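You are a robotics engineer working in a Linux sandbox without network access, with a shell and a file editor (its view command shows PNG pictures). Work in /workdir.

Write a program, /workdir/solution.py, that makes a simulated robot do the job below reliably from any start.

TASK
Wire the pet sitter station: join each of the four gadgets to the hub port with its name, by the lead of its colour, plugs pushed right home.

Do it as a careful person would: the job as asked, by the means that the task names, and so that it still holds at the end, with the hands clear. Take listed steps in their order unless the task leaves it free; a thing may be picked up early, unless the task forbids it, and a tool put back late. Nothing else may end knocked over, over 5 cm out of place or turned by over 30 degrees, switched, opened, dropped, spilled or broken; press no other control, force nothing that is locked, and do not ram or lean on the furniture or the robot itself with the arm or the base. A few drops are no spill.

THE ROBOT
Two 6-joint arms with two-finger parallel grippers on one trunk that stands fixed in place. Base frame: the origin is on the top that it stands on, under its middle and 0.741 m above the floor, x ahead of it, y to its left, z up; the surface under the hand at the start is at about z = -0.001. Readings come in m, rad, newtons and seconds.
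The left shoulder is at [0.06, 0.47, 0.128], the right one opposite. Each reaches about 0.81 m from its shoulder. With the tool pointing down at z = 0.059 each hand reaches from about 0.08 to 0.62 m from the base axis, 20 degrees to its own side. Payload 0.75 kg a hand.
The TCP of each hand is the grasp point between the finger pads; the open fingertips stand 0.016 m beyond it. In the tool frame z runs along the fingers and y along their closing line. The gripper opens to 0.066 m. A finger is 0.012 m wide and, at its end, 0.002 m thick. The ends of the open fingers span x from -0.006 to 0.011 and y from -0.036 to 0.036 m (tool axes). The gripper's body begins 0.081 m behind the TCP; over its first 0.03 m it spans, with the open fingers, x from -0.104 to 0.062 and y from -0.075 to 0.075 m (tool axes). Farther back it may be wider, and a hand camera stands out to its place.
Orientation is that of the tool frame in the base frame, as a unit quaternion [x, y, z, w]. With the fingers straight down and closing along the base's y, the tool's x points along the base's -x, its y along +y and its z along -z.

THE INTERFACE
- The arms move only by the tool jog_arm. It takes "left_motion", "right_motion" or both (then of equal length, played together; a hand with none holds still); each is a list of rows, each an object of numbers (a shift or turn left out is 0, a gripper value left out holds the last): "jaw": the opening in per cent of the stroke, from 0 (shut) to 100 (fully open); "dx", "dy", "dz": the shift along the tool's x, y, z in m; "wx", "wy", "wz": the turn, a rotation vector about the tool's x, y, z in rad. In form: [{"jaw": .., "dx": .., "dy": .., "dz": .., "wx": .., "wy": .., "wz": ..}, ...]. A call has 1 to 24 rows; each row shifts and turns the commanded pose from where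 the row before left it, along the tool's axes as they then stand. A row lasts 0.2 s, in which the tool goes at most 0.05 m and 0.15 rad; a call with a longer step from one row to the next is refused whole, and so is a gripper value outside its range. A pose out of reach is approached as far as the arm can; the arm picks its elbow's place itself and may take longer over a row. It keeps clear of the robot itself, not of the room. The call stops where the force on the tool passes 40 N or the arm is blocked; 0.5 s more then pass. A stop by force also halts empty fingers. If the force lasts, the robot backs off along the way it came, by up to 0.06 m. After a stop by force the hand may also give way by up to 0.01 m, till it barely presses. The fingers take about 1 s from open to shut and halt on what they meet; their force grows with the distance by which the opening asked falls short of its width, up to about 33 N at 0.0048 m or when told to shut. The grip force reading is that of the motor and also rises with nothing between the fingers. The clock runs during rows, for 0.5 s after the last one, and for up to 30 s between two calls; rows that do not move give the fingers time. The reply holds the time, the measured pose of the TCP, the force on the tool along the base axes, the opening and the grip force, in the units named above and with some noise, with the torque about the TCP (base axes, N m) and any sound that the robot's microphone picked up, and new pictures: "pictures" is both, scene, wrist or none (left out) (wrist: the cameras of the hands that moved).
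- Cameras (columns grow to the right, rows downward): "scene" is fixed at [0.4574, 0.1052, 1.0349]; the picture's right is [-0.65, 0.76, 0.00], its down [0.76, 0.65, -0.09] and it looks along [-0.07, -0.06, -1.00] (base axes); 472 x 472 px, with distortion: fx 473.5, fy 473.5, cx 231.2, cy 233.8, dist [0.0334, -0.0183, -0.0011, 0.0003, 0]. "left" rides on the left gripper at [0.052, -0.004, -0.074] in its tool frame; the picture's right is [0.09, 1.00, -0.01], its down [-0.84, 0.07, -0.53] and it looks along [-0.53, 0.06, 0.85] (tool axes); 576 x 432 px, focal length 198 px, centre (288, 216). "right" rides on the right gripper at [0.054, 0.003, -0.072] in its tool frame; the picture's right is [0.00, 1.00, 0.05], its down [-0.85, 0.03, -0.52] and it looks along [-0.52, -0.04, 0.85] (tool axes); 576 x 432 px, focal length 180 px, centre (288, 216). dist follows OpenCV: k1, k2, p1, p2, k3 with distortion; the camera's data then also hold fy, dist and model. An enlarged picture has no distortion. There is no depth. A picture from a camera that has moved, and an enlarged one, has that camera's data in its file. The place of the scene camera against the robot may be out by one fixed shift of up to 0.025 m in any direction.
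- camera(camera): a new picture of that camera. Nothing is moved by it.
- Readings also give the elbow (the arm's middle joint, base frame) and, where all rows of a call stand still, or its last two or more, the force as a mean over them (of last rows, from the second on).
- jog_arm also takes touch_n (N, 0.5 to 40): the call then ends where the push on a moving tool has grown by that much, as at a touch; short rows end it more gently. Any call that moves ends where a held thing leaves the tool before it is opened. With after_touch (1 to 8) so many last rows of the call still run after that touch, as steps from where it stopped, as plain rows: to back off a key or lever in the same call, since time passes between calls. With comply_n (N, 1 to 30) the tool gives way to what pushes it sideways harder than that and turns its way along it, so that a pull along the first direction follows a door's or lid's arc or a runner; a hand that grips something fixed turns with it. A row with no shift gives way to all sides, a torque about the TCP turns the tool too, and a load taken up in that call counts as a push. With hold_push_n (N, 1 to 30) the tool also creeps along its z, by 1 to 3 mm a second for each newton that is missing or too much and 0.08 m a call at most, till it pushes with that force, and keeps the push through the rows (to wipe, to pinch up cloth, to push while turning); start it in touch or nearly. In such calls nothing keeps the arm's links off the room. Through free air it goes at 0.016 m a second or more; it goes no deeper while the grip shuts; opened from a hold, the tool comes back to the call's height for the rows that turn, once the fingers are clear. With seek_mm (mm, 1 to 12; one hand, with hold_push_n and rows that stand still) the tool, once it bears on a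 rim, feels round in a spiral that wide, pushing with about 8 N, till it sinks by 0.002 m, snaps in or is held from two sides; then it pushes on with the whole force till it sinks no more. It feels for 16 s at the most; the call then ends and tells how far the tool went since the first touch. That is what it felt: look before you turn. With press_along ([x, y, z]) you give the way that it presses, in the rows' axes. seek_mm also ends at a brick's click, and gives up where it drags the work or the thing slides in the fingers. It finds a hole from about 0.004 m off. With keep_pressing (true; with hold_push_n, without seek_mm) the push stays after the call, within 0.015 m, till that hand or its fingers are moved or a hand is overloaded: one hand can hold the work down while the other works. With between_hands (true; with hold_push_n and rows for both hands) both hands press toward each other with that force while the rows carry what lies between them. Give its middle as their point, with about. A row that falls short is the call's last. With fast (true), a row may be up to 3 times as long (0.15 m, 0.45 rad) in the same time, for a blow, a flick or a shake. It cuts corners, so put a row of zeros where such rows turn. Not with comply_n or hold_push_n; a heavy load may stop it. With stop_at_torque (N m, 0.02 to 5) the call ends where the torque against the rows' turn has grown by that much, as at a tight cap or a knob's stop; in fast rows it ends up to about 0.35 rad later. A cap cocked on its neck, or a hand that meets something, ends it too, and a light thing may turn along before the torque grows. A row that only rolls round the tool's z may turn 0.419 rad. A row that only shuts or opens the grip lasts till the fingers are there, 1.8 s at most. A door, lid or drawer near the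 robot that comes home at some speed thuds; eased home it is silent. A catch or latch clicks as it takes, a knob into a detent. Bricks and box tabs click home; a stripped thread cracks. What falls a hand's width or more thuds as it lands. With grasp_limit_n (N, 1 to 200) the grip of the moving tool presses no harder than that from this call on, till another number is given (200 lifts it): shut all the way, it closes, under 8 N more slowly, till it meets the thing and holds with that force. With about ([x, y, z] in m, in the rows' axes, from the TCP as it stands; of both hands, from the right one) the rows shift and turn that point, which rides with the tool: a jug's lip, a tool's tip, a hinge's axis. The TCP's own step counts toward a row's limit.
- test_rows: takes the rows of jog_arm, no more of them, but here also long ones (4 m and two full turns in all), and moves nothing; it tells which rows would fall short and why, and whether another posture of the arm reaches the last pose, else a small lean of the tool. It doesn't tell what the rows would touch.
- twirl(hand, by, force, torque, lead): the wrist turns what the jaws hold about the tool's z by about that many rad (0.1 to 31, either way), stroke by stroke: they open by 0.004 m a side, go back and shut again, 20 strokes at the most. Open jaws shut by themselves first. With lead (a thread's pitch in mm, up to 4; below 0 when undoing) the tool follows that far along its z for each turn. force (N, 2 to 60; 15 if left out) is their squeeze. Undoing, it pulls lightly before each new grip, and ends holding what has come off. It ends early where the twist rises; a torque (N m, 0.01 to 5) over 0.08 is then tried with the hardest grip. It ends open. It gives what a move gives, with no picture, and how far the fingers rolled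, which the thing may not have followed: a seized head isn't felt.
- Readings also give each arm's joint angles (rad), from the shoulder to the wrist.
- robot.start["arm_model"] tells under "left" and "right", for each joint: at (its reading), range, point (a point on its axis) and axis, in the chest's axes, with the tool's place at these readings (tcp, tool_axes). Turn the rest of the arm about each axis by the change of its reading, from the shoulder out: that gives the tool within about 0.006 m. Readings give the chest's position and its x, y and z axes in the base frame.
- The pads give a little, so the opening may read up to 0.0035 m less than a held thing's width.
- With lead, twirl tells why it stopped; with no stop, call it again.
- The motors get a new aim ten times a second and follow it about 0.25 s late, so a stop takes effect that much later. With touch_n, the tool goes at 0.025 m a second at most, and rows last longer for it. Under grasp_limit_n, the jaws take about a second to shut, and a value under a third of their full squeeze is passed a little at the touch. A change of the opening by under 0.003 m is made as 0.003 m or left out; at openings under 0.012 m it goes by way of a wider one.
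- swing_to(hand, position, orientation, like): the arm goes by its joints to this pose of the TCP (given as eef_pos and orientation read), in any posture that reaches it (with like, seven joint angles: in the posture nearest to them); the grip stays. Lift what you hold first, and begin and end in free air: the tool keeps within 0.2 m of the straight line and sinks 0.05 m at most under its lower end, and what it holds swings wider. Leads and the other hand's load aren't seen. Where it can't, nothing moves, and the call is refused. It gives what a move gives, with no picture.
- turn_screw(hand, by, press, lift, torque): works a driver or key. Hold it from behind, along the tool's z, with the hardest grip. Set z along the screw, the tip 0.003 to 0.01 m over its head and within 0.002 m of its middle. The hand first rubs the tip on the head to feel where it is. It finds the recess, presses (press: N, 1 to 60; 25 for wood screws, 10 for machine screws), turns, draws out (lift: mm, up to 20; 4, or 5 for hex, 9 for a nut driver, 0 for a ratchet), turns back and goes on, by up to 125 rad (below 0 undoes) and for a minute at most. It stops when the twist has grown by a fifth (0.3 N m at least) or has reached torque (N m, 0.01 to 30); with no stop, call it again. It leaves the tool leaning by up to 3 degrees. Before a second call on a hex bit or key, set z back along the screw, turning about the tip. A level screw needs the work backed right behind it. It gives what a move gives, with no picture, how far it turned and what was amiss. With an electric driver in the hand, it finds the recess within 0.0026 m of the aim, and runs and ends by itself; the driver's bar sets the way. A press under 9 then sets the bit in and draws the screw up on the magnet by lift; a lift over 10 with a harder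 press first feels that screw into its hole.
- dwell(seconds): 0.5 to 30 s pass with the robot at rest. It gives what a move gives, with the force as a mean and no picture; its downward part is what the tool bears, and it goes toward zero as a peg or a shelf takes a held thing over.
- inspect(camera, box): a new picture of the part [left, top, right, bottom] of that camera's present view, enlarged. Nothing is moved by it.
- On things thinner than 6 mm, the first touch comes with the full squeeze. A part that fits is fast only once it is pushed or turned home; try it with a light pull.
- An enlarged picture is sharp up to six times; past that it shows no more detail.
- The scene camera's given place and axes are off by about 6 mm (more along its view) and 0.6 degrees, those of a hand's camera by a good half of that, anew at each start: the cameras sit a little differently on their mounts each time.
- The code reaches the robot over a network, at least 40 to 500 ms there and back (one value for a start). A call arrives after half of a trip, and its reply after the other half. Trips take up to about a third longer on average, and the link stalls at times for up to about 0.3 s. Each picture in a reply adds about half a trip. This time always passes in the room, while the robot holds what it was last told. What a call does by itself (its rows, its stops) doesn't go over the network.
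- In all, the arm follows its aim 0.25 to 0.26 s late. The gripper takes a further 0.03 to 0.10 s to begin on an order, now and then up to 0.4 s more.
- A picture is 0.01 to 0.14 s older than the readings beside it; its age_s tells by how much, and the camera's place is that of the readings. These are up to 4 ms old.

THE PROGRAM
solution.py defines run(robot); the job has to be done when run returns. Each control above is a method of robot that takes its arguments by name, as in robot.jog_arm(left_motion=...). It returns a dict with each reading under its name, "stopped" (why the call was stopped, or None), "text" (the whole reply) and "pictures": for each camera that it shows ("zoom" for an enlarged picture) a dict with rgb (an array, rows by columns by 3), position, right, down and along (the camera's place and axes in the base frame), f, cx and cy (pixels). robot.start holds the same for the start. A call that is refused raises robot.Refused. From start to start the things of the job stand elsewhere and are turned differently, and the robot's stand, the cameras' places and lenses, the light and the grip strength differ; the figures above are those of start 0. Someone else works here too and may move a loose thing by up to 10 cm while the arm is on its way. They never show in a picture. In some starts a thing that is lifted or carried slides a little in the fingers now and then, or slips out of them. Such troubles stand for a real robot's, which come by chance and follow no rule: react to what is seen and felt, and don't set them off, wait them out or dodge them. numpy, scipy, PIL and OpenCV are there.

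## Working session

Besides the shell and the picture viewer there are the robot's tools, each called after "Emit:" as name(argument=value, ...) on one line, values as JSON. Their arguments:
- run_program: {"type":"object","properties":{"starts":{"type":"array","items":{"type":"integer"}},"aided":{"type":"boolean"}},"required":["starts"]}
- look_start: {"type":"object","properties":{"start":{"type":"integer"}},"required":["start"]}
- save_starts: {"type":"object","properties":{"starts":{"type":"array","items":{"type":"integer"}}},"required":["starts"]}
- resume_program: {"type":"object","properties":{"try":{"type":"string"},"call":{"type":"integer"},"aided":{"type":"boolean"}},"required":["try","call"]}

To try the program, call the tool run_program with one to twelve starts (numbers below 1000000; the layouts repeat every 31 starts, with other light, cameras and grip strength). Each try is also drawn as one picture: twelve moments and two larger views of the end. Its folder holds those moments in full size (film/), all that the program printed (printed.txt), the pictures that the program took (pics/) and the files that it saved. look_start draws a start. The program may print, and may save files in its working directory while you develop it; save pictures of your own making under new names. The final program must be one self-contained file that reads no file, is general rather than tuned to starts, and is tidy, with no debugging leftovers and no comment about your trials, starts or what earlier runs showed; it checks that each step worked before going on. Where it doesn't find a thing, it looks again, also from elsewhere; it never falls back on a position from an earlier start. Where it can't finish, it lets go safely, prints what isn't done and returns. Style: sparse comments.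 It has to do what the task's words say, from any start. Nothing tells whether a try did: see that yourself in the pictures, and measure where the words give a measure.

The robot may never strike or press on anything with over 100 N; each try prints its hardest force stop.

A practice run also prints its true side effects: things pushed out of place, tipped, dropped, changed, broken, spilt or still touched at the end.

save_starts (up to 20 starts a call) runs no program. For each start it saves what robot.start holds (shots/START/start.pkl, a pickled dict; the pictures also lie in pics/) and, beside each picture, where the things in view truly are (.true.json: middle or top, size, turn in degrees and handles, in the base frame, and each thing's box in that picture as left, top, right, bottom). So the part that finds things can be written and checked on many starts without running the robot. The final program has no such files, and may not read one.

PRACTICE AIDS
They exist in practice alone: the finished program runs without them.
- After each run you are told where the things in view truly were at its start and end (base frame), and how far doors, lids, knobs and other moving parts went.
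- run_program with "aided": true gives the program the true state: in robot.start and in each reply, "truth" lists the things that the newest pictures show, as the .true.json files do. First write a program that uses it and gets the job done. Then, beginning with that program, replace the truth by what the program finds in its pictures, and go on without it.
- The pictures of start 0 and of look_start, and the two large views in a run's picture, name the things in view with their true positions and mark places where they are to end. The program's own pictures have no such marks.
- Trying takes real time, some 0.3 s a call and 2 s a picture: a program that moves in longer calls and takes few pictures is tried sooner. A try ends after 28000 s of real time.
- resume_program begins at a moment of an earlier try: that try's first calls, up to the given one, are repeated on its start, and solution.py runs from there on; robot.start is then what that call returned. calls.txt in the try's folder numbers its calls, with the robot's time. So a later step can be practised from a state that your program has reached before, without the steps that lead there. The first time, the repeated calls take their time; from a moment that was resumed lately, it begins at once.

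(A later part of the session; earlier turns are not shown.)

Emit:
run_program(starts=[200,219,225,228,232,236,240,244,251,254,274,309], aided=false)

```text
start 200: the program ran to its end; ended at 988 s after 602 calls; force stops 0; side effects: none; picture: runs/030_start200/film.png
truly, at the start (base frame, m): green lead middle [0.519, -0.269, 0.003]; green plug middle [0.425, -0.288, 0.007], turned 78.0 degrees; green plug middle [0.401, -0.229, 0.007], turned 82.0 degrees; black lead middle [0.495, -0.07, 0.003]; black plug middle [0.369, -0.109, 0.007], turned 66.0 degrees; black plug middle [0.432, 0.004, 0.007], turned 116.0 degrees; blue lead middle [0.531, 0.154, 0.002]; blue plug middle [0.427, 0.098, 0.007], turned 69.0 degrees; blue plug middle [0.428, 0.227, 0.007], turned 89.0 degrees; red lead middle [0.435, 0.394, 0.003]; red plug middle [0.358, 0.269, 0.007], turned 135.0 degrees; red plug middle [0.331, 0.427, 0.007], turned 125.0 degrees; pet sitter station middle [0.264, 0.047, 0.056], turned 93.0 degrees; wiring board middle [0.384, 0.053, -0.005], turned 93.0 degrees
truly, at the end (base frame, m): green lead middle [0.412, -0.08, 0.022]; green plug middle [0.32, -0.014, 0.037], turned 92.0 degrees; green plug middle [0.325, -0.106, 0.037], turned 93.0 degrees; black lead middle [0.407, 0.188, 0.018]; black plug middle [0.319, 0.072, 0.037], turned 94.0 degrees; black plug middle [0.31, 0.302, 0.037], turned 91.0 degrees; blue lead middle [0.418, -0.081, 0.02]; blue plug middle [0.329, -0.201, 0.037], turned 93.0 degrees; blue plug middle [0.319, 0.028, 0.037], turned 91.0 degrees; red lead middle [0.402, 0.202, 0.019]; red plug middle [0.317, 0.116, 0.037], turned 95.0 degrees; red plug middle [0.313, 0.204, 0.038], turned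 92.0 degrees
All four leads are plugged in.

start 219: the program ran to its end; ended at 1413 s after 861 calls; force stops 1, the hardest at 42 N; side effects: none; picture: runs/030_start219/film.png
truly, at the start (base frame, m): green lead middle [0.625, -0.3, 0.007]; green plug middle [0.555, -0.402, 0.011], turned 97.0 degrees; green plug middle [0.498, -0.197, 0.011], turned 58.0 degrees; black lead middle [0.608, -0.031, 0.007]; black plug middle [0.526, -0.097, 0.011], turned 113.0 degrees; black plug middle [0.483, 0.027, 0.011], turned 91.0 degrees; blue lead middle [0.584, 0.104, 0.007]; blue plug middle [0.485, 0.044, 0.011], turned 94.0 degrees; blue plug middle [0.474, 0.119, 0.011], turned 105.0 degrees; red lead middle [0.536, 0.306, 0.007]; red plug middle [0.502, 0.194, 0.011], turned 79.0 degrees; red plug middle [0.393, 0.405, 0.011], turned 76.0 degrees; pet sitter station middle [0.373, 0.003, 0.059], turned 94.0 degrees; wiring board middle [0.493, 0.012, -0.001], turned 94.0 degrees
truly, at the end (base frame, m): green lead middle [0.53, -0.115, 0.025]; green plug middle [0.437, -0.057, 0.041], turned 94.0 degrees; green plug middle [0.445, -0.148, 0.041], turned 96.0 degrees; black lead middle [0.513, 0.144, 0.021]; black plug middle [0.431, 0.028, 0.041], turned 97.0 degrees; black plug middle [0.41, 0.255, 0.041], turned 94.0 degrees; blue lead middle [0.538, -0.118, 0.023]; blue plug middle [0.455, -0.241, 0.041], turned 98.0 degrees; blue plug middle [0.433, -0.015, 0.041], turned 93.0 degrees; red lead middle [0.505, 0.166, 0.023]; red plug middle [0.427, 0.071, 0.041], turned 97.0 degrees; red plug middle [0.419, 0.159, 0.041], turned 95.0 degrees
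Trying again: the black plug sits badly in the fingers.
All four leads are plugged in.

start 225: the program ran to its end; ended at 1779 s after 865 calls; force stops 0; side effects: none; picture: runs/030_start225/film.png
truly, at the start (base frame, m): green lead middle [0.658, -0.195, 0.007]; green plug middle [0.59, -0.307, 0.011], turned 106.0 degrees; green plug middle [0.546, -0.18, 0.011], turned 140.0 degrees; black lead middle [0.638, 0.027, 0.007]; black plug middle [0.521, -0.05, 0.011], turned 107.0 degrees; black plug middle [0.543, 0.077, 0.011], turned 91.0 degrees; blue lead middle [0.618, 0.172, 0.007]; blue plug middle [0.511, 0.144, 0.011], turned 71.0 degrees; blue plug middle [0.509, 0.232, 0.011], turned 82.0 degrees; red lead middle [0.572, 0.409, 0.007]; red plug middle [0.506, 0.31, 0.011], turned 105.0 degrees; red plug middle [0.438, 0.462, 0.011], turned 78.0 degrees; pet sitter station middle [0.401, 0.072, 0.062], turned 98.0 degrees; wiring board middle [0.52, 0.089, -0.001], turned 98.0 degrees
truly, at the end (base frame, m): green lead middle [0.567, -0.049, 0.027]; green plug middle [0.47, 0.012, 0.043], turned 100.0 degrees; green plug middle [0.487, -0.083, 0.043], turned 101.0 degrees; black lead middle [0.524, 0.236, 0.021]; black plug middle [0.456, 0.102, 0.043], turned 102.0 degrees; black plug middle [0.414, 0.339, 0.042], turned 98.0 degrees; blue lead middle [0.575, -0.047, 0.024]; blue plug middle [0.506, -0.181, 0.043], turned 102.0 degrees; blue plug middle [0.463, 0.056, 0.043], turned 98.0 degrees; red lead middle [0.52, 0.242, 0.024]; red plug middle [0.448, 0.147, 0.043], turned 103.0 degrees; red plug middle [0.431, 0.238, 0.043], turned 99.0 degrees
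Trying again: the red plug does not show in the fingers.
All four leads are plugged in.

start 228: the program ran to its end; ended at 1176 s after 727 calls; force stops 0; side effects: none; picture: runs/030_start228/film.png
truly, at the start (base frame, m): green lead middle [0.618, -0.254, 0.01]; green plug middle [0.535, -0.282, 0.014], turned 35.0 degrees; green plug middle [0.514, -0.161, 0.014], turned 49.0 degrees; black lead middle [0.601, -0.014, 0.01]; black plug middle [0.534, -0.044, 0.014], turned 41.0 degrees; black plug middle [0.486, 0.086, 0.014], turned 72.0 degrees; blue lead middle [0.581, 0.154, 0.01]; blue plug middle [0.467, 0.118, 0.014], turned 87.0 degrees; blue plug middle [0.482, 0.22, 0.014], turned 62.0 degrees; red lead middle [0.543, 0.419, 0.01]; red plug middle [0.451, 0.321, 0.014], turned 100.0 degrees; red plug middle [0.47, 0.415, 0.014], turned 157.0 degrees; pet sitter station middle [0.357, 0.076, 0.064], turned 95.0 degrees; wiring board middle [0.476, 0.087, 0.002], turned 95.0 degrees
truly, at the end (base frame, m): green lead middle [0.512, -0.047, 0.031]; green plug middle [0.423, 0.019, 0.045], turned 94.0 degrees; green plug middle [0.43, -0.075, 0.045], turned 95.0 degrees; black lead middle [0.499, 0.229, 0.026]; black plug middle [0.417, 0.107, 0.045], turned 96.0 degrees; black plug middle [0.398, 0.34, 0.045], turned 93.0 degrees; blue lead middle [0.522, -0.044, 0.026]; blue plug middle [0.439, -0.171, 0.045], turned 96.0 degrees; blue plug middle [0.42, 0.062, 0.045], turned 93.0 degrees; red lead middle [0.514, 0.202, 0.025]; red plug middle [0.414, 0.15, 0.045], turned 93.0 degrees; red plug middle [0.406, 0.241, 0.045], turned 95.0 degrees
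All four leads are plugged in.

start 232: the program ran to its end; ended at 1247 s after 709 calls; force stops 0; side effects: none; picture: runs/030_start232/film.png
truly, at the start (base frame, m): green lead middle [0.605, -0.299, 0.01]; green plug middle [0.508, -0.368, 0.014], turned 78.0 degrees; green plug middle [0.501, -0.26, 0.014], turned 123.0 degrees; black lead middle [0.629, -0.068, 0.01]; black plug middle [0.504, -0.111, 0.014], turned 76.0 degrees; black plug middle [0.551, -0.034, 0.014], turned 123.0 degrees; blue lead middle [0.603, 0.107, 0.01]; blue plug middle [0.475, 0.059, 0.014], turned 107.0 degrees; blue plug middle [0.515, 0.15, 0.014], turned 94.0 degrees; red lead middle [0.596, 0.352, 0.01]; red plug middle [0.501, 0.253, 0.014], turned 92.0 degrees; red plug middle [0.488, 0.436, 0.014], turned 96.0 degrees; pet sitter station middle [0.39, 0.033, 0.067], turned 92.0 degrees; wiring board middle [0.51, 0.037, 0.003], turned 92.0 degrees
truly, at the end (base frame, m): green lead middle [0.548, -0.098, 0.029]; green plug middle [0.456, -0.034, 0.047], turned 91.0 degrees; green plug middle [0.458, -0.132, 0.047], turned 92.0 degrees; black lead middle [0.542, 0.182, 0.028]; black plug middle [0.455, 0.059, 0.047], turned 93.0 degrees; black plug middle [0.448, 0.303, 0.047], turned 90.0 degrees; blue lead middle [0.551, -0.108, 0.028]; blue plug middle [0.463, -0.232, 0.047], turned 94.0 degrees; blue plug middle [0.455, 0.012, 0.047], turned 90.0 degrees; red lead middle [0.558, 0.15, 0.026]; red plug middle [0.454, 0.103, 0.047], turned 90.0 degrees; red plug middle [0.451, 0.199, 0.047], turned 92.0 degrees
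All four leads are plugged in.

start 236: the program ran to its end; ended at 1713 s after 1008 calls; force stops 0; side effects: none; picture: runs/030_start236/film.png
truly, at the start (base frame, m): green lead middle [0.65, -0.223, 0.004]; green plug middle [0.588, -0.318, 0.008], turned 149.0 degrees; green plug middle [0.528, -0.232, 0.008], turned 120.0 degrees; black lead middle [0.615, -0.061, 0.004]; black plug middle [0.523, -0.118, 0.008], turned 57.0 degrees; black plug middle [0.515, -0.022, 0.008], turned 124.0 degrees; blue lead middle [0.689, 0.159, 0.003]; blue plug middle [0.586, 0.075, 0.008], turned 100.0 degrees; blue plug middle [0.578, 0.22, 0.008], turned 87.0 degrees; red lead middle [0.583, 0.355, 0.004]; red plug middle [0.508, 0.269, 0.008], turned 105.0 degrees; red plug middle [0.453, 0.426, 0.008], turned 74.0 degrees; pet sitter station middle [0.43, 0.026, 0.059], turned 94.0 degrees; wiring board middle [0.55, 0.034, -0.004], turned 94.0 degrees
truly, at the end (base frame, m): green lead middle [0.582, -0.106, 0.024]; green plug middle [0.492, -0.037, 0.04], turned 93.0 degrees; green plug middle [0.498, -0.133, 0.04], turned 94.0 degrees; black lead middle [0.572, 0.18, 0.02]; black plug middle [0.49, 0.053, 0.04], turned 95.0 degrees; black plug middle [0.474, 0.291, 0.04], turned 93.0 degrees; blue lead middle [0.59, -0.106, 0.022]; blue plug middle [0.505, -0.231, 0.04], turned 95.0 degrees; blue plug middle [0.49, 0.007, 0.04], turned 91.0 degrees; red lead middle [0.578, 0.174, 0.018]; red plug middle [0.487, 0.098, 0.039], turned 96.0 degrees; red plug middle [0.48, 0.19, 0.04], turned 95.0 degrees
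All four leads are plugged in.

start 240: the program ran to its end; ended at 1718 s after 1034 calls; force stops 0; side effects: none; picture: runs/030_start240/film.png
truly, at the start (base frame, m): green lead middle [0.581, -0.308, 0.004]; green plug middle [0.511, -0.357, 0.008], turned 95.0 degrees; green plug middle [0.443, -0.294, 0.008], turned 85.0 degrees; black lead middle [0.59, -0.158, 0.004]; black plug middle [0.458, -0.175, 0.008], turned 66.0 degrees; black plug middle [0.545, -0.034, 0.008], turned 33.0 degrees; blue lead middle [0.636, 0.073, 0.004]; blue plug middle [0.5, 0.015, 0.008], turned 103.0 degrees; blue plug middle [0.562, 0.137, 0.008], turned 65.0 degrees; red lead middle [0.658, 0.269, 0.004]; red plug middle [0.591, 0.194, 0.008], turned 108.0 degrees; red plug middle [0.528, 0.314, 0.008], turned 59.0 degrees; pet sitter station middle [0.409, -0.003, 0.058], turned 83.0 degrees; wiring board middle [0.528, -0.019, -0.004], turned 83.0 degrees
truly, at the end (base frame, m): green lead middle [0.541, -0.147, 0.023]; green plug middle [0.46, -0.076, 0.039], turned 82.0 degrees; green plug middle [0.449, -0.17, 0.039], turned 83.0 degrees; black lead middle [0.579, 0.115, 0.021]; black plug middle [0.474, 0.011, 0.039], turned 84.0 degrees; black plug middle [0.504, 0.244, 0.039], turned 81.0 degrees; blue lead middle [0.543, -0.157, 0.022]; blue plug middle [0.436, -0.266, 0.039], turned 84.0 degrees; blue plug middle [0.466, -0.033, 0.039], turned 80.0 degrees; red lead middle [0.586, 0.093, 0.018]; red plug middle [0.479, 0.054, 0.039], turned 82.0 degrees; red plug middle [0.491, 0.146, 0.039], turned 83.0 degrees
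Trying again: the black plug sits badly in the fingers.
Trying again: the black plug sits badly in the fingers.
All four leads are plugged in.

start 244: the program ran to its end; ended at 1555 s after 941 calls; force stops 0; side effects: none; picture: runs/030_start244/film.png
truly, at the start (base frame, m): green lead middle [0.705, -0.255, 0.01]; green plug middle [0.616, -0.335, 0.014], turned 65.0 degrees; green plug middle [0.603, -0.185, 0.014], turned 123.0 degrees; black lead middle [0.627, -0.027, 0.01]; black plug middle [0.525, -0.14, 0.014], turned 117.0 degrees; black plug middle [0.574, -0.03, 0.014], turned 159.0 degrees; blue lead middle [0.624, 0.105, 0.012]; blue plug middle [0.538, 0.028, 0.015], turned 63.0 degrees; blue plug middle [0.516, 0.218, 0.014], turned 66.0 degrees; red lead middle [0.556, 0.386, 0.01]; red plug middle [0.509, 0.261, 0.014], turned 141.0 degrees; red plug middle [0.432, 0.418, 0.014], turned 134.0 degrees; pet sitter station middle [0.411, 0.009, 0.063], turned 101.0 degrees; wiring board middle [0.529, 0.031, 0.002], turned 101.0 degrees
truly, at the end (base frame, m): green lead middle [0.58, -0.061, 0.028]; green plug middle [0.48, -0.042, 0.045], turned 101.0 degrees; green plug middle [0.498, -0.132, 0.045], turned 102.0 degrees; black lead middle [0.533, 0.171, 0.025]; black plug middle [0.465, 0.043, 0.044], turned 103.0 degrees; black plug middle [0.419, 0.268, 0.044], turned 100.0 degrees; blue lead middle [0.583, -0.085, 0.024]; blue plug middle [0.518, -0.225, 0.045], turned 104.0 degrees; blue plug middle [0.472, 0.0, 0.045], turned 100.0 degrees; red lead middle [0.528, 0.18, 0.026]; red plug middle [0.456, 0.086, 0.044], turned 105.0 degrees; red plug middle [0.438, 0.173, 0.045], turned 101.0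 degrees
Trying again: right arm stopped: stopped in row 7 (right hand): the held thing left the tool; the commanded pose is now the measured one.
All four leads are plugged in.

start 251: the program ran to its end; ended at 1069 s after 637 calls; force stops 0; side effects: none; picture: runs/030_start251/film.png
truly, at the start (base frame, m): green lead middle [0.572, -0.225, 0.005]; green plug middle [0.474, -0.289, 0.009], turned 100.0 degrees; green plug middle [0.455, -0.185, 0.009], turned 80.0 degrees; black lead middle [0.546, -0.05, 0.005]; black plug middle [0.432, -0.085, 0.009], turned 50.0 degrees; black plug middle [0.47, 0.044, 0.009], turned 88.0 degrees; blue lead middle [0.526, 0.231, 0.005]; blue plug middle [0.471, 0.105, 0.009], turned 125.0 degrees; blue plug middle [0.405, 0.251, 0.009], turned 142.0 degrees; red lead middle [0.509, 0.407, 0.005]; red plug middle [0.426, 0.305, 0.009], turned 100.0 degrees; red plug middle [0.415, 0.409, 0.009], turned 142.0 degrees; pet sitter station middle [0.324, 0.063, 0.058], turned 93.0 degrees; wiring board middle [0.444, 0.069, -0.003], turned 93.0 degrees
truly, at the end (base frame, m): green lead middle [0.474, -0.067, 0.024]; green plug middle [0.382, 0.001, 0.04], turned 92.0 degrees; green plug middle [0.388, -0.092, 0.04], turned 94.0 degrees; black lead middle [0.465, 0.211, 0.021]; black plug middle [0.38, 0.088, 0.039], turned 94.0 degrees; black plug middle [0.367, 0.321, 0.039], turned 92.0 degrees; blue lead middle [0.481, -0.069, 0.021]; blue plug middle [0.394, -0.188, 0.04], turned 94.0 degrees; blue plug middle [0.381, 0.044, 0.04], turned 91.0 degrees; red lead middle [0.479, 0.185, 0.019]; red plug middle [0.378, 0.131, 0.039], turned 90.0 degrees; red plug middle [0.372,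 0.222, 0.04], turned 93.0 degrees
All four leads are plugged in.

start 254: the program ran to its end; ended at 1105 s after 669 calls; force stops 0; side effects: none; picture: runs/030_start254/film.png
truly, at the start (base frame, m): green lead middle [0.589, -0.209, 0.004]; green plug middle [0.473, -0.253, 0.008], turned 114.0 degrees; green plug middle [0.492, -0.177, 0.008], turned 94.0 degrees; black lead middle [0.506, -0.014, 0.004]; black plug middle [0.452, -0.006, 0.008], turned 26.0 degrees; black plug middle [0.381, 0.052, 0.008], turned 68.0 degrees; blue lead middle [0.535, 0.184, 0.004]; blue plug middle [0.417, 0.135, 0.008], turned 110.0 degrees; blue plug middle [0.445, 0.27, 0.008], turned 70.0 degrees; red lead middle [0.478, 0.423, 0.004]; red plug middle [0.372, 0.335, 0.008], turned 71.0 degrees; red plug middle [0.392, 0.491, 0.008], turned 120.0 degrees; pet sitter station middle [0.308, 0.085, 0.057], turned 95.0 degrees; wiring board middle [0.428, 0.097, -0.004], turned 95.0 degrees
truly, at the end (base frame, m): green lead middle [0.459, -0.047, 0.023]; green plug middle [0.369, 0.025, 0.039], turned 95.0 degrees; green plug middle [0.378, -0.067, 0.039], turned 96.0 degrees; black lead middle [0.444, 0.239, 0.02]; black plug middle [0.363, 0.113, 0.038], turned 97.0 degrees; black plug middle [0.341, 0.345, 0.039], turned 94.0 degrees; blue lead middle [0.47, -0.037, 0.02]; blue plug middle [0.388, -0.163, 0.039], turned 98.0 degrees; blue plug middle [0.366, 0.068, 0.039], turned 93.0 degrees; red lead middle [0.442, 0.249, 0.02]; red plug middle [0.36, 0.157, 0.038], turned 98.0 degrees; red plug middle [0.351, 0.247, 0.039], turned 96.0 degrees
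Trying again: the green plug sits badly in the fingers.
All four leads are plugged in.

start 274: the program ran to its end; ended at 1111 s after 667 calls; force stops 0; side effects: none; picture: runs/030_start274/film.png
truly, at the start (base frame, m): green lead middle [0.506, -0.242, 0.005]; green plug middle [0.425, -0.331, 0.008], turned 114.0 degrees; green plug middle [0.38, -0.179, 0.008], turned 99.0 degrees; black lead middle [0.505, -0.112, 0.006]; black plug middle [0.391, -0.098, 0.008], turned 47.0 degrees; black plug middle [0.446, -0.012, 0.008], turned 64.0 degrees; blue lead middle [0.507, 0.137, 0.005]; blue plug middle [0.421, 0.022, 0.008], turned 121.0 degrees; blue plug middle [0.409, 0.16, 0.008], turned 136.0 degrees; red lead middle [0.503, 0.307, 0.005]; red plug middle [0.405, 0.237, 0.008], turned 56.0 degrees; red plug middle [0.416, 0.431, 0.008], turned 71.0 degrees; pet sitter station middle [0.277, 0.031, 0.057], turned 90.0 degrees; wiring board middle [0.397, 0.03, -0.003], turned 90.0 degrees
truly, at the end (base frame, m): green lead middle [0.416, -0.111, 0.024]; green plug middle [0.332, -0.034, 0.039], turned 89.0 degrees; green plug middle [0.33, -0.126, 0.039], turned 90.0 degrees; black lead middle [0.426, 0.167, 0.021]; black plug middle [0.333, 0.053, 0.039], turned 91.0 degrees; black plug middle [0.335, 0.283, 0.039], turned 88.0 degrees; blue lead middle [0.425, -0.107, 0.021]; blue plug middle [0.33, -0.221, 0.039], turned 91.0 degrees; blue plug middle [0.332, 0.009, 0.039], turned 87.0 degrees; red lead middle [0.436, 0.154, 0.019]; red plug middle [0.334, 0.095, 0.039], turned 89.0 degrees; red plug middle [0.335, 0.186, 0.039], turned 90.0 degrees
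All four leads are plugged in.

start 309: the program ran to its end; ended at 1099 s after 626 calls; force stops 0; side effects: none; picture: runs/030_start309/film.png
truly, at the start (base frame, m): green lead middle [0.477, -0.221, 0.011]; green plug middle [0.368, -0.304, 0.016], turned 115.0 degrees; green plug middle [0.392, -0.217, 0.016], turned 146.0 degrees; black lead middle [0.522, -0.089, 0.011]; black plug middle [0.412, -0.11, 0.016], turned 83.0 degrees; black plug middle [0.439, 0.021, 0.016], turned 52.0 degrees; blue lead middle [0.522, 0.089, 0.011]; blue plug middle [0.459, 0.076, 0.016], turned 38.0 degrees; blue plug middle [0.407, 0.19, 0.016], turned 72.0 degrees; red lead middle [0.53, 0.304, 0.011]; red plug middle [0.406, 0.262, 0.016], turned 117.0 degrees; red plug middle [0.45, 0.373, 0.016], turned 68.0 degrees; pet sitter station middle [0.301, 0.049, 0.068], turned 82.0 degrees; wiring board middle [0.42, 0.033, 0.004], turned 82.0 degrees
truly, at the end (base frame, m): green lead middle [0.421, -0.121, 0.033]; green plug middle [0.348, -0.027, 0.049], turned 82.0 degrees; green plug middle [0.336, -0.125, 0.048], turned 83.0 degrees; black lead middle [0.469, 0.172, 0.028]; black plug middle [0.364, 0.065, 0.048], turned 85.0 degrees; black plug middle [0.396, 0.308, 0.048], turned 80.0 degrees; blue lead middle [0.429, -0.117, 0.03]; blue plug middle [0.323, -0.225, 0.048], turned 84.0 degrees; blue plug middle [0.355, 0.018, 0.048], turned 80.0 degrees; red lead middle [0.478, 0.141, 0.027]; red plug middle [0.369, 0.11, 0.048], turned 85.0 degrees; red plug middle [0.382, 0.204, 0.049], turned 81.0 degrees; tea towel middle [0.572, -0.752, 0.141], its own corners [[0.727, -0.881, 0.139], [0.726, -0.876, 0.141], [0.719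, -0.877, 0.142], [0.715, -0.876, 0.144]], 27% lying open
All four leads are plugged in.
```

```bash
cd /workdir && ls runs/030_start200 | head; head -c 1500 runs/030_start200/calls.txt; echo; for d in runs/030_start*; do echo $d $(grep -c -i 'snap\|click' $d/calls.txt) thud: $(grep -c -i 'thud' $d/calls.txt); done; grep -i -n 'stopped' runs/030_start219/calls.txt | head; grep -i -n 'stopped' runs/030_start244/calls.txt | head
```

```text
calls.txt
film
film.png
pics
printed.txt
solution.py
1 4.4 s jog_arm
2 5.2 s swing_to
3 9.8 s jog_arm
4 10.6 s swing_to
5 10.6 s inspect
6 12.3 s inspect
7 12.4 s inspect
8 12.5 s inspect
9 20.8 s jog_arm
10 23.4 s jog_arm
11 23.5 s inspect
12 28.6 s jog_arm
13 29.4 s swing_to
14 34.8 s jog_arm
15 36.6 s jog_arm
16 36.6 s inspect
17 41.0 s jog_arm
18 41.8 s swing_to
19 53.3 s jog_arm
20 55.2 s jog_arm
21 55.3 s camera
22 55.4 s inspect
23 57.2 s jog_arm
24 57.3 s inspect
25 58.6 s jog_arm
26 61.0 s jog_arm
27 62.8 s jog_arm
28 64.2 s jog_arm
29 66.1 s jog_arm
30 66.2 s inspect
31 67.7 s jog_arm
32 69.7 s jog_arm
33 71.6 s jog_arm
34 73.0 s jog_arm
35 73.0 s camera
36 74.7 s jog_arm
37 76.4 s jog_arm
38 77.6 s jog_arm
39 79.6 s jog_arm
40 84.8 s jog_arm
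41 85.5 s swing_to
42 85.6 s inspect
43 85.7 s inspect
44 85.8 s inspect
45 95.5 s jog_arm
46 96.9 s jog_arm
47 97.0 s camera
48 97.1 s inspect
49 98.9 s jog_arm
50 99.0 s inspect
51 99.8 s jog_arm
52 102.2 s jog_arm
53 103.9 s jog_arm
54 105.3 s jog_arm
55 107.3 s jog_arm
56 107.3 s inspect
57 108.8 s jog_arm
58 110.7 s jog_arm
59 112.1 s jog_arm
60 112.2 s camera
61 114.0 s jog_arm
62 115.8 s jog_arm
63 116.9 s jog_arm
64 119.1 s jog_arm
65 123.5 s jog_arm
66 124.3 s swing_to
67 124.3 s inspect
68 124.4 s inspect
69 124.5 s inspect
70 133.0 s jog_arm
71 136.1 s jog_arm
72 136.2 s camera
73 136.3 s inspect
74 139.2 s jog_arm
75 139.3 s inspect
76 140.2 s jog_arm
77 142.5 s jog_arm
78 145.1 s jog_arm
79 147.5 s jog_arm
80 149.2 s jog_arm
81 150.4 s jog_arm
82 151.6 s jog_arm
83 1
runs/030_start200 0 thud: 0
runs/030_start219 0 thud: 0
runs/030_start225 0 thud: 0
runs/030_start228 0 thud: 0
runs/030_start232 0 thud: 0
runs/030_start236 0 thud: 0
runs/030_start240 0 thud: 0
runs/030_start244 0 thud: 0
runs/030_start251 0 thud: 0
runs/030_start254 0 thud: 0
runs/030_start274 0 thud: 0
runs/030_start309 0 thud: 0
```

View /workdir/runs/030_start219/film.png

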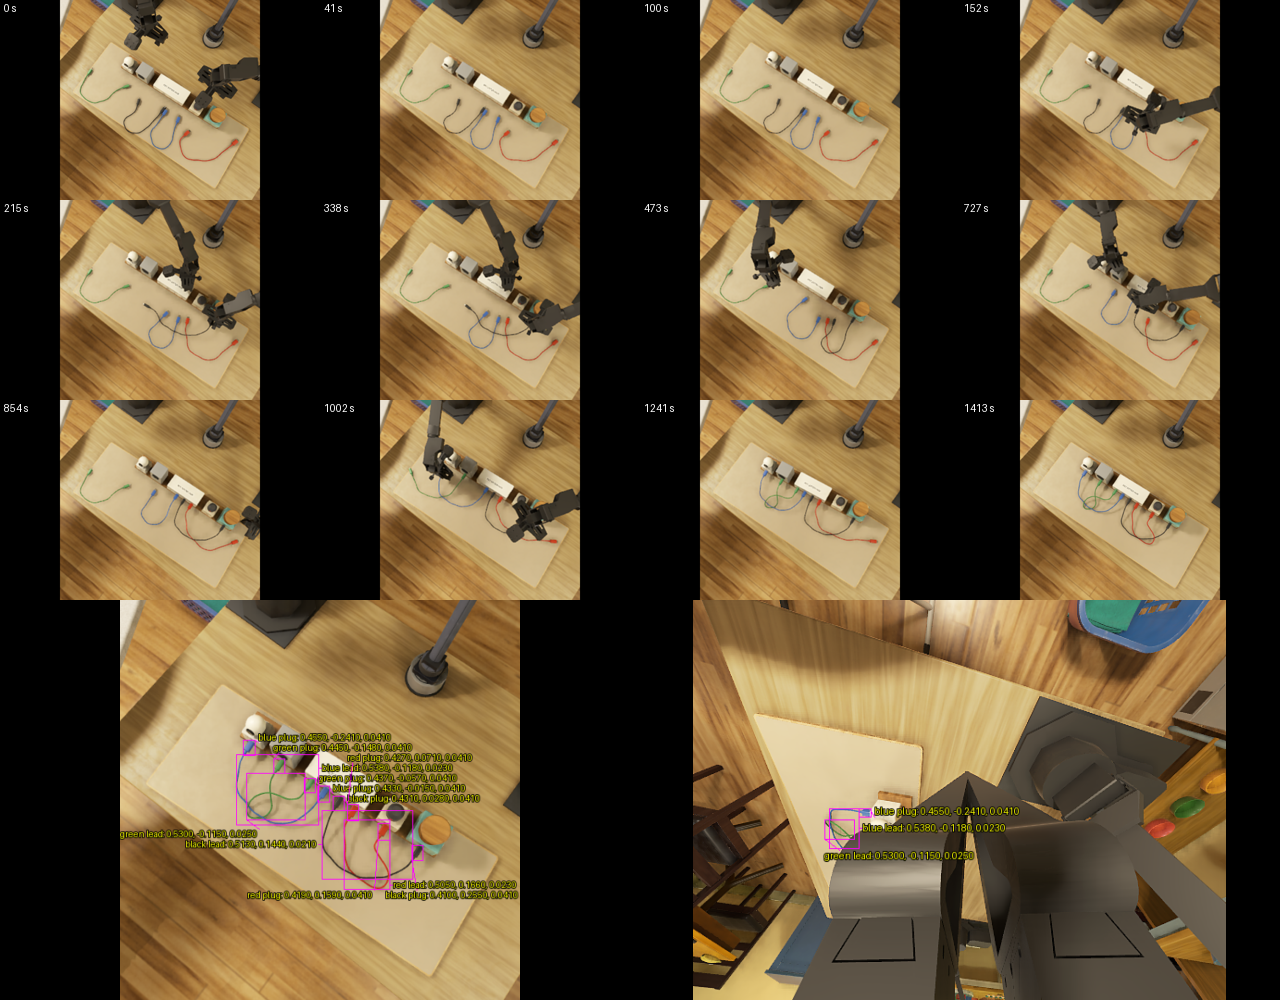

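View /workdir/runs/030_start244/film.png

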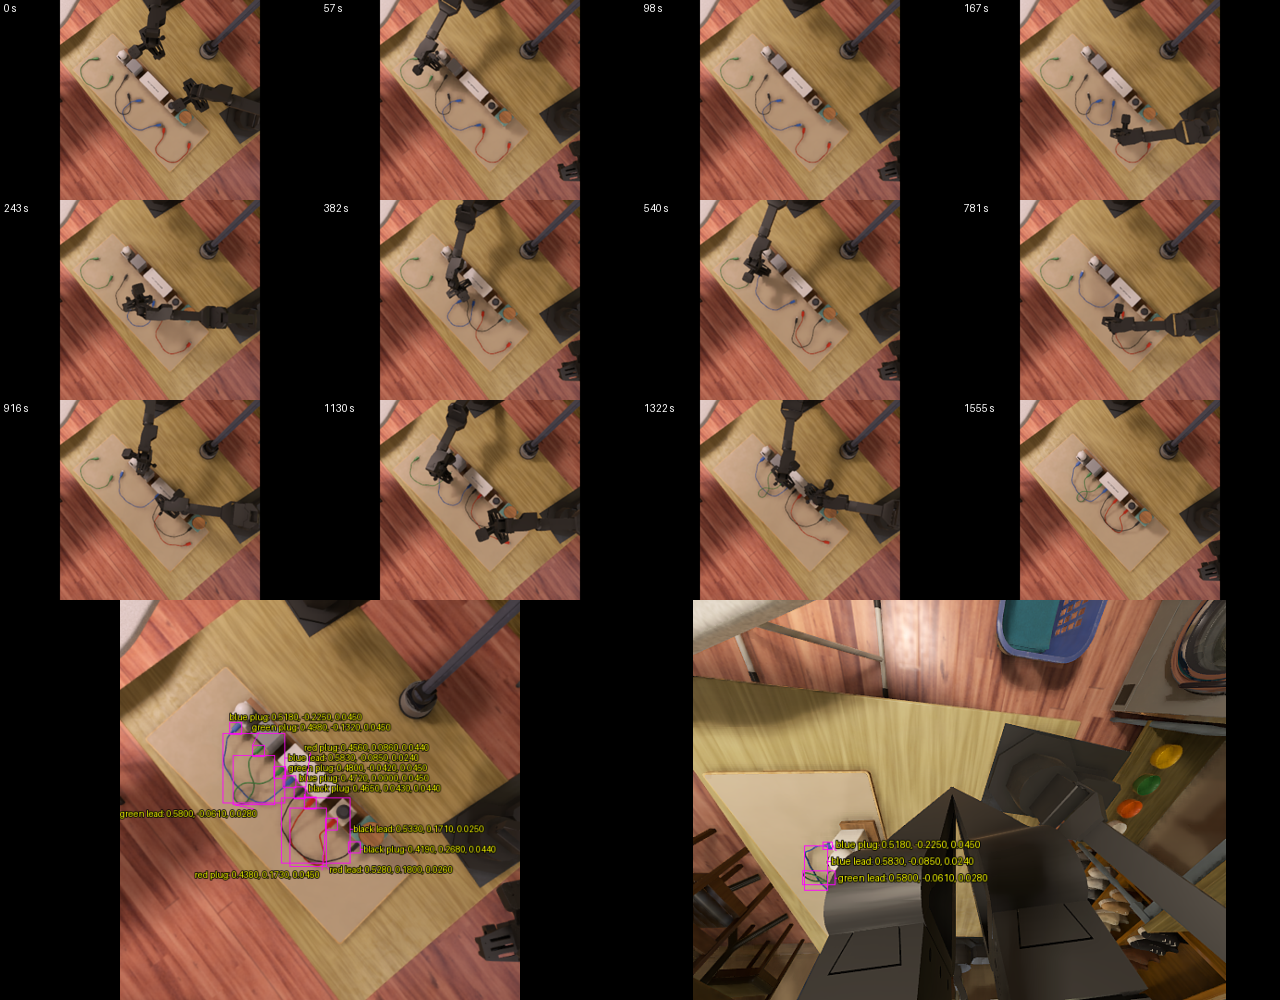

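```bash
cd /workdir && sed -n 200,620p solution.py
```

```text
             (-25.4, 6.75, -50), (18.65, 26.9, -38), (18.65, 6.75, -38)]
    root = [(18, 6, -38), (18, 27, -38), (27, 7, -47), (27, 29, -47), (31, 8, -57), (31, 29, -57),
            (22, 8, -66), (22, 29, -66), (-25.4, 6.75, -50), (-29, 7.5, -62), (-20, 8, -85), (-20, 29, -85)]
    return [(np.array(part) * MM + (0, opening / 2, 0)) * (1, sign, 1) for part in (blade, root) for sign in (1, -1)]


# middle x, middle y, depth, width, bottom, top, radius of the upright edges, colour
SOLIDS = [(-44.7, 0, 89.4, 636, 0, 15, 3, (90, 55, 30)),
          (-32, -270, 64, 64, 15, 72, 4, (200, 190, 180)),
          (-36, -168, 72, 72, 15, 116, 4, (130, 120, 115)),
          (-40, 0, 80, 190, 15, 70, 4, (205, 195, 180)),
          (-32, 165, 64, 64, 15, 72, 4, (190, 170, 140)),
          (-42, 270, 84, 84, 15, 76, 4, (95, 140, 115)),
          (-32, -270, 50, 50, 72, 118, 25, (205, 195, 185)),
          (-32, 165, 42, 42, 72, 106, 21, (50, 45, 42)),
          (-42, 270, 70, 70, 76, 118, 35, (150, 100, 55))]
BOARD_SIZE, BOARD_COLOUR = (342, 864), (165, 140, 108)
FINGERTIP = np.array([3.6, 0, 15.6]) * MM
# lower and upper corners, in the tool frame: slide rail, camera, bracket, wrist
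HOUSING = [((-40, -75, -112), (18, 75, -83)), ((35, -25, -120), (72, 25, -72)),
           ((-120, -28, -140), (-65, 28, -94)), ((-65, -35, -190), (35, 35, -112))]


def station_parts(scale):
    return [loft(2, *[(z, rounded(depth, width, radius) + (x, y)) for z in (bottom, top)]) * MM * scale
            for x, y, depth, width, bottom, top, radius, _ in SOLIDS]


def edge_points(corners, count):
    return np.vstack([np.linspace(a, b, count) for a, b in itertools.combinations(corners, 2)])


def blade_points(opening):
    edges = [(0, 6), (1, 4), (2, 5), (3, 5)]
    along = np.array([0, 0.1, 0.2, 0.3, 0.42, 0.55, 0.7, 0.85, 1, 1.2])[:, None]
    return np.vstack([b[i] + along * (b[j] - b[i]) for b in finger_parts(opening)[:2] for i, j in edges])


def housing_points():
    return np.unique(np.vstack([edge_points(box(*zip(*part)), 3) for part in HOUSING]), axis=0) * MM


def station_distance(points, scale):
    """Distance of points in the station frame from the station; below zero inside it."""
    x, y, z = np.moveaxis(points.astype(np.float32) / np.float32(MM * scale), -1, 0)
    nearest = np.inf
    for cx, cy, depth, width, _, top, radius, _ in SOLIDS:
        a, b = abs(x - cx) - depth / 2 + radius, abs(y - cy) - width / 2 + radius
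        a = np.hypot(np.maximum(a, 0), np.maximum(b, 0)) + np.minimum(np.maximum(a, b), 0) - radius
        b = z - top
        nearest = np.minimum(nearest, np.hypot(np.maximum(a, 0), np.maximum(b, 0)) + np.minimum(np.maximum(a, b), 0))
    return nearest * MM * scale


# ---------------------------------------------------------------- fitting shapes to pictures

class View:
    def __init__(self, picture):
        self.rgb = picture['rgb'].astype(np.float32)
        self.size = np.array(self.rgb.shape[1::-1])
        self.focal = picture['f']
        self.centre = np.array([picture['cx'], picture['cy']]) - 0.5
        u, _, v = np.linalg.svd(np.column_stack([picture['right'], picture['down'], picture['along']]))
        self.pose = shift(*picture['position'])
        self.pose[:3, :3] = u @ v
        self.free = np.ones(self.rgb.shape[:2], np.float32)

    def pixels(self, T, points):
        p = apply(T, points)
        return p[..., :2] / np.maximum(p[..., 2:], MM) * self.focal + self.centre

    def per_mm(self, T, point):
        return self.focal * MM / max(apply(T, point)[2], 0.05)

    def cover(self, T, parts, grow=0):
        mask = np.zeros(self.rgb.shape[:2], np.uint8)
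        for part in parts:
            hull = cv2.convexHull(np.clip(self.pixels(T, part), -2e4, 2e4).round().astype(np.int32))
            cv2.fillConvexPoly(mask, hull, 1)
            cv2.polylines(mask, [hull], True, 1, int(2 * grow + 1))
        return mask

    def hide(self, T, parts, grow):
        self.free = self.free * (1 - self.cover(T, parts, grow))

    def hide_other_leads(self, colour):
        hues = lead_colours(cv2.GaussianBlur(self.rgb, (0, 0), 1.5), np.median(self.rgb[self.free > 0], axis=0))
        mask = np.any([hues[other] > 0.7 for other in COLOURS if other not in (colour, 'black')], axis=0)
        self.free = self.free * (1 - around_blobs(mask.astype(np.uint8), 5, 13))

    def darkness(self):
        return -np.log(cv2.GaussianBlur(self.rgb.mean(2), (0, 0), 0.7) + 25)

    def logarithm(self):
        return np.log(cv2.GaussianBlur(self.rgb, (0, 0), 0.8) + 20)

    def tint(self, colour):
        r, g, b = self.logarithm().transpose(2, 0, 1)
        return {'red': r - g, 'blue': b - r, 'green': 1.5 * (g - r), 'black': -1.5 * np.max([r, g, b + 0.3], 0)}[colour]

    def trace(self, T, polygons, gap):
        """Points about gap pixels apart along closed polygons, with their normals in the picture."""
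        points, normals = [np.zeros((0, 3))], [np.zeros((0, 2))]
        for polygon in polygons:
            loop = np.vstack([polygon, polygon[:1]])
            step = np.diff(self.pixels(T, loop), axis=0)
            length = norm(step, axis=1) + 1e-9
            run = np.r_[0, np.cumsum(length)]
            count = int(np.clip(run[-1] / gap, 4, 1500))
            at = (np.arange(count) + 0.5) * run[-1] / count
            i = np.searchsorted(run, at, 'right') - 1
            t = ((at - run[i]) / length[i])[:, None]
            points.append(loop[i] * (1 - t) + loop[i + 1] * t)
            normals.append(step[i, ::-1] * (-1, 1) / length[i, None])
        return np.vstack(points), np.vstack(normals)

    def silhouette(self, T, parts, gap):
        hulls = [cv2.convexHull(self.pixels(T, p).astype(np.float32), None, True, False)[:, 0] for p in parts]
        return self.trace(T, [part[hull] for part, hull in zip(parts, hulls)], gap)


def lead_colours(rgb, ground):
    """How surely, from 0 to 1, each pixel has each lead's colour, given the colour of the board."""
    r, g, b = np.moveaxis(np.log((rgb + 8) / (ground + 8)), -1, 0)
    hues = {'red': (r - g - 0.3) / 0.4, 'blue': np.minimum((b - r - 0.35) / 0.4, (b - g - 0.1) / 0.2),
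            'green': np.minimum((g - r - 0.15) / 0.25, (g - b + 0.05) / 0.15)}
    hues = {colour: np.clip(value, 0, 1) for colour, value in hues.items()}
    hues['black'] = np.clip((-r - 0.5) / 0.35, 0, 1) * np.clip((b - r + 0.15) / 0.15, 0, 1)
    hues['black'] *= np.clip(1 - 2 * np.maximum(hues['red'], np.maximum(hues['green'], hues['blue'] - 0.4)), 0, 1)
    return {colour: value.astype(np.float32) for colour, value in hues.items()}


def around_blobs(mask, least, size):
    return cv2.dilate(cv2.erode(mask, np.ones((least, least))), np.ones((size, size)))


def sample(image, uv):
    grid = np.asarray(uv, np.float32).reshape(-1, uv.shape[-2], 2)
    return cv2.remap(image, grid, None, cv2.INTER_LINEAR).reshape(uv.shape[:-1] + image.shape[2:])


def nearest_edges(image, uv, normals, reach):
    """Offset and strength of the best fall in value along each normal (in colour: of any change)."""
    at = np.arange(-np.ceil(reach) - 2, np.ceil(reach) + 2.1)
    profile = sample(image, uv[:, None] + at[:, None] * normals[:, None])
    fall = profile[:, :-2] - profile[:, 2:]
    if fall.ndim == 3:
        fall = norm(fall, axis=2)
    peaks = fall[:, 1:-1] * (fall[:, 1:-1] >= np.maximum(fall[:, :-2], fall[:, 2:]))
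    k = np.argmax(peaks / (1 + (at[2:-2] / reach) ** 2), 1)
    i = np.arange(len(k))
    a, b, c = fall[i, k], fall[i, k + 1], fall[i, k + 2]
    return at[k + 2] + np.clip(0.5 * (a - c) / np.minimum(a - 2 * b + c, -1e-9), -1, 1), np.maximum(peaks[i, k], 0)


def solve(residual, weight, x, rounds=4):
    """Robust least squares; x is in units of its prior spread."""
    unit = np.eye(len(x))
    for _ in range(rounds):
        r = residual(x)
        J = np.column_stack([(residual(x + 1e-3 * e) - r) / 1e-3 for e in unit])
        w = weight / (1 + r * r)
        x = x - np.linalg.solve((J.T * w) @ J + unit, J.T @ (w * r) + x)
    return x


def edge_maps(image, free, shrink, pad):
    """For 16 directions, how clearly the value falls that way at each pixel."""
    gy, gx = np.gradient(cv2.GaussianBlur(image, (0, 0), 0.5 * shrink)[::shrink, ::shrink])
    size = np.hypot(gx, gy) + 1e-6
    maps = []
    for a in np.arange(16) * np.pi / 8:
        m = (np.maximum(-(gx * np.cos(a) + gy * np.sin(a)) / size, 0) ** 4 * np.minimum(size / 0.08, 1)).astype('f4')
        maps.append(np.pad((0.5 * (m + cv2.dilate(m, np.ones((3, 3)))) - 0.2) * free[::shrink, ::shrink], pad))
    return maps


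def best_shift(maps, uv, normals, reach):
    """The shift of an outline, within reach, that matches the edge maps (padded by twice that) best."""
    span = 2 * reach + 1
    score = np.zeros((span, span), np.float32)
    ways = np.round(np.arctan2(normals[:, 1], normals[:, 0]) * 8 / np.pi).astype(int) % 16
    for (u, v), way in zip((np.round(uv).astype(int) + reach).tolist(), ways):
        if 0 <= u <= maps[0].shape[1] - span and 0 <= v <= maps[0].shape[0] - span:
            score += maps[way][v:v + span, u:u + span]
    v, u = np.unravel_index(score.argmax(), score.shape)
    return score[v, u], np.array([u, v]) - reach


def fit(view, image, outline, guess, pivot, spread, within):
    """Pose of a shape in the camera's frame, and the share of its outline that the picture shows there.

    outline(T, gap, fine) gives its points and normals; it is sought up to within mm from the guess.
    """
    per_mm = view.per_mm(guess, pivot)

    def pose(x):
        return nudge(guess, x * spread, pivot)

    def refine(x):
        for reach in np.maximum(np.array([1.8, 1.0, 0.7, 0.5]) * per_mm, 1.5):
            points, normals = outline(pose(x), max(0.5 * per_mm, 1.5), per_mm > 4 or reach < max(1.5 * per_mm, 1.6))
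            uv = view.pixels(pose(x), points)
            seen = sample(view.free, uv) > 0.99 if len(uv) else np.zeros(0, bool)
            if seen.sum() < 25:
                return 0.0, x
            points, normals, uv = points[seen], normals[seen], uv[seen]
            offset, strength = nearest_edges(image, uv, normals, reach)
            weight = np.minimum(strength / 0.15, 1) ** 2
            x = solve(lambda y: (((view.pixels(pose(y), points) - uv) * normals).sum(1) - offset) / (0.35 * reach),
                      0.3 * weight, x, 3)
        return np.mean(weight * (abs(offset) < 0.6 * reach)), x

    quality, best = refine(np.zeros(6))
    points, normals = outline(guess, 1.5 * per_mm, per_mm > 2)
    if quality > 0.85 or not len(points):
        return pose(best), quality
    shrink = max(1, int(per_mm / 1.7))
    reach = int(within * per_mm / shrink) + 1
    maps = edge_maps(image, view.free, shrink, 2 * reach)
    trials = []
    for x in np.random.default_rng(0).normal(size=(30 + 10 * int(within), 6)) * (0.9, 0.3, 0.9, 0.9, 0.6, 0.9):
        uv = view.pixels(pose(x), points)
        score, offset = best_shift(maps, uv / shrink, normals, reach)
        trials.append((score, uv + offset * shrink))
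    for _, uv in sorted(trials, key=lambda trial: -trial[0])[:6]:
        weight = 100 * np.repeat(sample(view.free, uv), 2)
        rough = solve(lambda y: (view.pixels(pose(y), points) - uv).ravel() / (20 * per_mm), weight, np.zeros(6))
        found = refine(rough)
        if found[0] > quality:
            quality, best = found
        if quality > 0.85:
            break
    return pose(best), quality


def fit_face(view, guess, scale, y, spread, within):
    """The station's pose from the marks on its face around y."""
    def outline(T, gap, fine):
        marks = []
        for colour, at in PORTS:
            middle = np.array([0, at, PORT_Z]) * MM * scale
            inside = np.abs(view.pixels(T, middle) - view.size / 2) < view.size / 2 + 25 * view.per_mm(T, middle)
            if inside.all() and apply(T, middle)[2] > 0.05 and inv(T)[0, 3] > 0.035:
                marks += port_marks(colour, at, scale, fine and view.per_mm(T, middle) > 1.5)
        return view.trace(T, marks, gap)
    return fit(view, view.darkness(), outline, guess, np.array([0, y, 0.04]), spread, within)


def fit_plug(view, guess, scale, colour, spread, within):
    body, boot, _ = plug_parts(colour, scale)

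    def outline(T, gap, fine):
        found = []
        for part, other in ((body, boot), (boot, body)):
            points, normals = view.silhouette(T, [part], gap)
            outer = sample(view.cover(T, [other], 1), view.pixels(T, points)) == 0
            # From behind, a black boot also stands out against its own body.
            outer |= part is boot and colour == 'black' and fine and inv(T)[0, 3] > 0.045 and T[2, 3] < 0.2
            outer &= points[:, 0] < 41 * MM * scale
            found.append((points[outer], normals[outer]))
        return [np.vstack(column) for column in zip(*found)]
    return fit(view, view.tint(colour), outline, guess, np.array([0.015, 0, 0]), spread, within)


def fit_tilted_plug(view, guess, scale, colour, spread, within, rolls=(0, -30, 30, 90, -60, 60)):
    """The same for a plug that may be pitched or rolled far from the guess."""
    rolls = rolls[:3] if len(TIP[colour]) == 1 else rolls
    best = (-1, guess, 0)
    for pitch, roll in sorted(itertools.product((0, -18, 18, -36), rolls), key=norm):
        tilted = nudge(guess, np.r_[0, 0, 0, 0, pitch, 0] * DEG, np.array([0.02, 0, 0])) @ turn('x', roll * DEG)
        pose, quality = fit_plug(view, tilted, scale, colour, spread, within)
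        best = max(best, (quality - 0.017 * np.hypot(pitch, roll) ** 0.5, pose, quality), key=lambda found: found[0])
        if best[0] > 0.76:
            break
    return best[1:]


def fit_mount(view, mount, opening):
    """The hand camera's pose on the tool, set right by where it sees the fingers."""
    image, T = view.darkness(), inv(mount)
    points, normals = view.silhouette(T, finger_parts(opening)[:2], 2)
    points, normals = points[points[:, 2] > -0.02], normals[points[:, 2] > -0.02]
    offsets = np.column_stack(combinations(*[np.arange(-10, 11)] * 3)) * MM
    uv = view.pixels(T, points[None, ::2] - offsets[:, None])
    contrast = sample(image, uv - 2 * normals[::2]) - sample(image, uv + 2 * normals[::2])
    x = offsets[np.minimum(contrast, 0.6).mean(1).argmax()] / 0.004
    for reach in (4, 2, 2):
        uv = view.pixels(T, points - 0.004 * x)
        offset, strength = nearest_edges(image, uv, normals, reach)
        x = solve(lambda y: (((view.pixels(T, points - 0.004 * y) - uv) * normals).sum(1) - offset) / 0.4,
                  strength > 0.1, x)
    return shift(*0.004 * x) @ mount


def spread_of(mm, degrees):
    return np.r_[np.ones(3) * mm * MM, np.ones(3) * degrees * DEG]


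# ---------------------------------------------------------------- the work as the scene camera shows it

class Setback(Exception):
    """A step did not work."""


class Stopped(Setback):
    """The robot ended a move early."""


def plan_view(view, T, image, xs, ys, z):
    """What an image shows on a level plane: rows along xs, columns along ys."""
    grid = np.stack(np.broadcast_arrays(xs[:, None], ys[None], z), -1)
    return sample(image, view.pixels(T, grid))


class Scene:
    """Knows the station's pose and size; loose plugs and cables are given in the station's frame."""
    XS, YS = np.arange(-80, 300) * MM, np.arange(-500, 500) * MM
    TILES = np.array([(-0.47, -0.12), (-0.17, 0.17), (0.12, 0.47)])

    def __init__(self, robot):
        self.robot = robot
        self.lens = View(robot.start['pictures']['scene'])
        self.camera = self.lens.pose
        self.station, self.home, self.scale, self.calibrated = None, None, 0.97, False
        self.views, self.loose, self.cables = [], {}, {}
        # Ports that a plug was brought to, that a hand found one in, that hold one, and that have it right home.
        self.tried, self.proven, self.filled, self.seated = set(), set(), set(), set()

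    def port(self, index):
        return shift(-0.7 * MM, PORTS[index][1] * MM * self.scale, PORT_Z * MM * self.scale)

    def ports_with(self, plug):
        """The port, if any, that a plug at this pose in the base frame sticks in."""
        return {index for index in range(len(PORTS))
                if norm((inv(self.station @ self.port(index)) @ plug)[:3, 3] - (0.006, 0, 0)) < 0.014}

    def forget(self, index):
        for ports in (self.tried, self.proven, self.filled):
            ports.discard(index)

    @property
    def middle(self):
        """The y of the board's middle, where the station stood at first."""
        return (inv(self.station) @ self.home)[1, 3] if self.calibrated else 0

    def zoom(self, box):
        return View(self.robot.inspect(camera='scene', box=[int(edge) for edge in box])['pictures']['zoom'])

    def tile(self, ys):
        uv = self.lens.pixels(inv(self.camera) @ self.station, box((-0.11, 0.26), ys, (0.03,)))
        side = min(np.ptp(uv, axis=0).max(), self.lens.size.min())
        low = np.clip((uv.min(0) + uv.max(0) - side) / 2, 0, self.lens.size - side)
        return self.zoom(np.r_[low, low + side])

    def drawing_order(self, T):
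        eye = inv(T)[:2, 3] / MM
        return sorted(range(len(SOLIDS)), key=lambda i: (i > 0, -abs(SOLIDS[i][1] - eye[1]), SOLIDS[i][4]))

    def find_station(self):
        """A rough pose, from matching a drawing of the station to the whole view."""
        view = self.zoom((0, 0, *self.lens.size))
        step, middle = 0.004, shift(0.35, 0.05, 0.004)

        def flat(rgb, frame, xs, ys):
            logs = np.log(cv2.GaussianBlur(rgb, (0, 0), 1.5) + 20)
            return plan_view(view, inv(self.camera) @ frame, 2.5 * logs - 1.5 * logs.mean(2, keepdims=True),
                             np.arange(*xs) * step, np.arange(*ys) * step, 0.06)

        matches = []
        scales = [self.scale] if self.calibrated else [0.91, 0.97, 1.03]
        for scale, yaw in itertools.product(scales, np.arange(-24, 25, 2) * DEG):
            frame = middle @ turn('z', yaw)
            T, parts = inv(self.camera) @ frame, station_parts(scale)
            drawing = np.full_like(view.rgb, BOARD_COLOUR)
            for i in self.drawing_order(T):
                drawing[view.cover(T, [parts[i]]) > 0] = SOLIDS[i][-1]
            score = cv2.matchTemplate(flat(view.rgb, frame, (-93, 76), (-155, 155)),
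                                      flat(drawing, frame, (-23, 6), (-85, 85)), cv2.TM_CCOEFF_NORMED)
            place = (np.array(np.unravel_index(score.argmax(), score.shape)) - 70) * step
            matches.append((score.max(), frame @ shift(*place), scale))
        score, station, scale = max(matches, key=lambda match: match[0])
        if score < 0.4:
            raise Setback('the station is not in view')
        self.station, self.scale = station, scale

    def station_outline(self, view, T, scale):
        parts, order = station_parts(scale), self.drawing_order(T)
        found = []
        for rank, i in enumerate(order):
            if SOLIDS[i][6] < 10:
                points, normals = view.silhouette(T, [parts[i]], 3)
                front = view.cover(T, [parts[j] for j in order[rank + 1:]], 3)
                seen = sample(front, view.pixels(T, points)) == 0
                found.append((points[seen], normals[seen]))
        return [np.vstack(column) for column in zip(*found)]

    def fit_station(self, least):
        """Refine the station's pose on its edges; until calibrated, also its size and the camera's lean."""
        spread = np.r_[0.02, 0.02, 0.05, np.array([0.05, 0.01]) * (not self.calibrated)]
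        last = self.station

        def state(x):
            x = x * spread
            return inv(self.camera) @ last @ turn('x', x[4]), shift(x[0], x[1]) @ turn('z', x[2]), self.scale + x[3]

        x = np.zeros(5)
        images = [view.logarithm() for view in self.views]
        for reach in (16, 10, 6, 4, 3, 3):
            (camera, station, scale), edges, weights, hits = state(x), [], [], []
            for view, image in zip(self.views, images):
                points, normals = self.station_outline(view, camera @ station, scale)
                uv = view.pixels(camera @ station, points)
                offset, strength = nearest_edges(image, uv, normals, reach)
                inside = (abs(uv - view.size / 2) < view.size / 2 - reach - 5).all(1)
                weights.append(inside * np.minimum(strength / 0.15, 1) ** 2)
                hits.append((weights[-1] * (abs(offset) < 2))[inside])
                edges.append((view, points / scale, uv + offset[:, None] * normals, normals))

            def residual(y):
                camera, station, scale = state(y)
```

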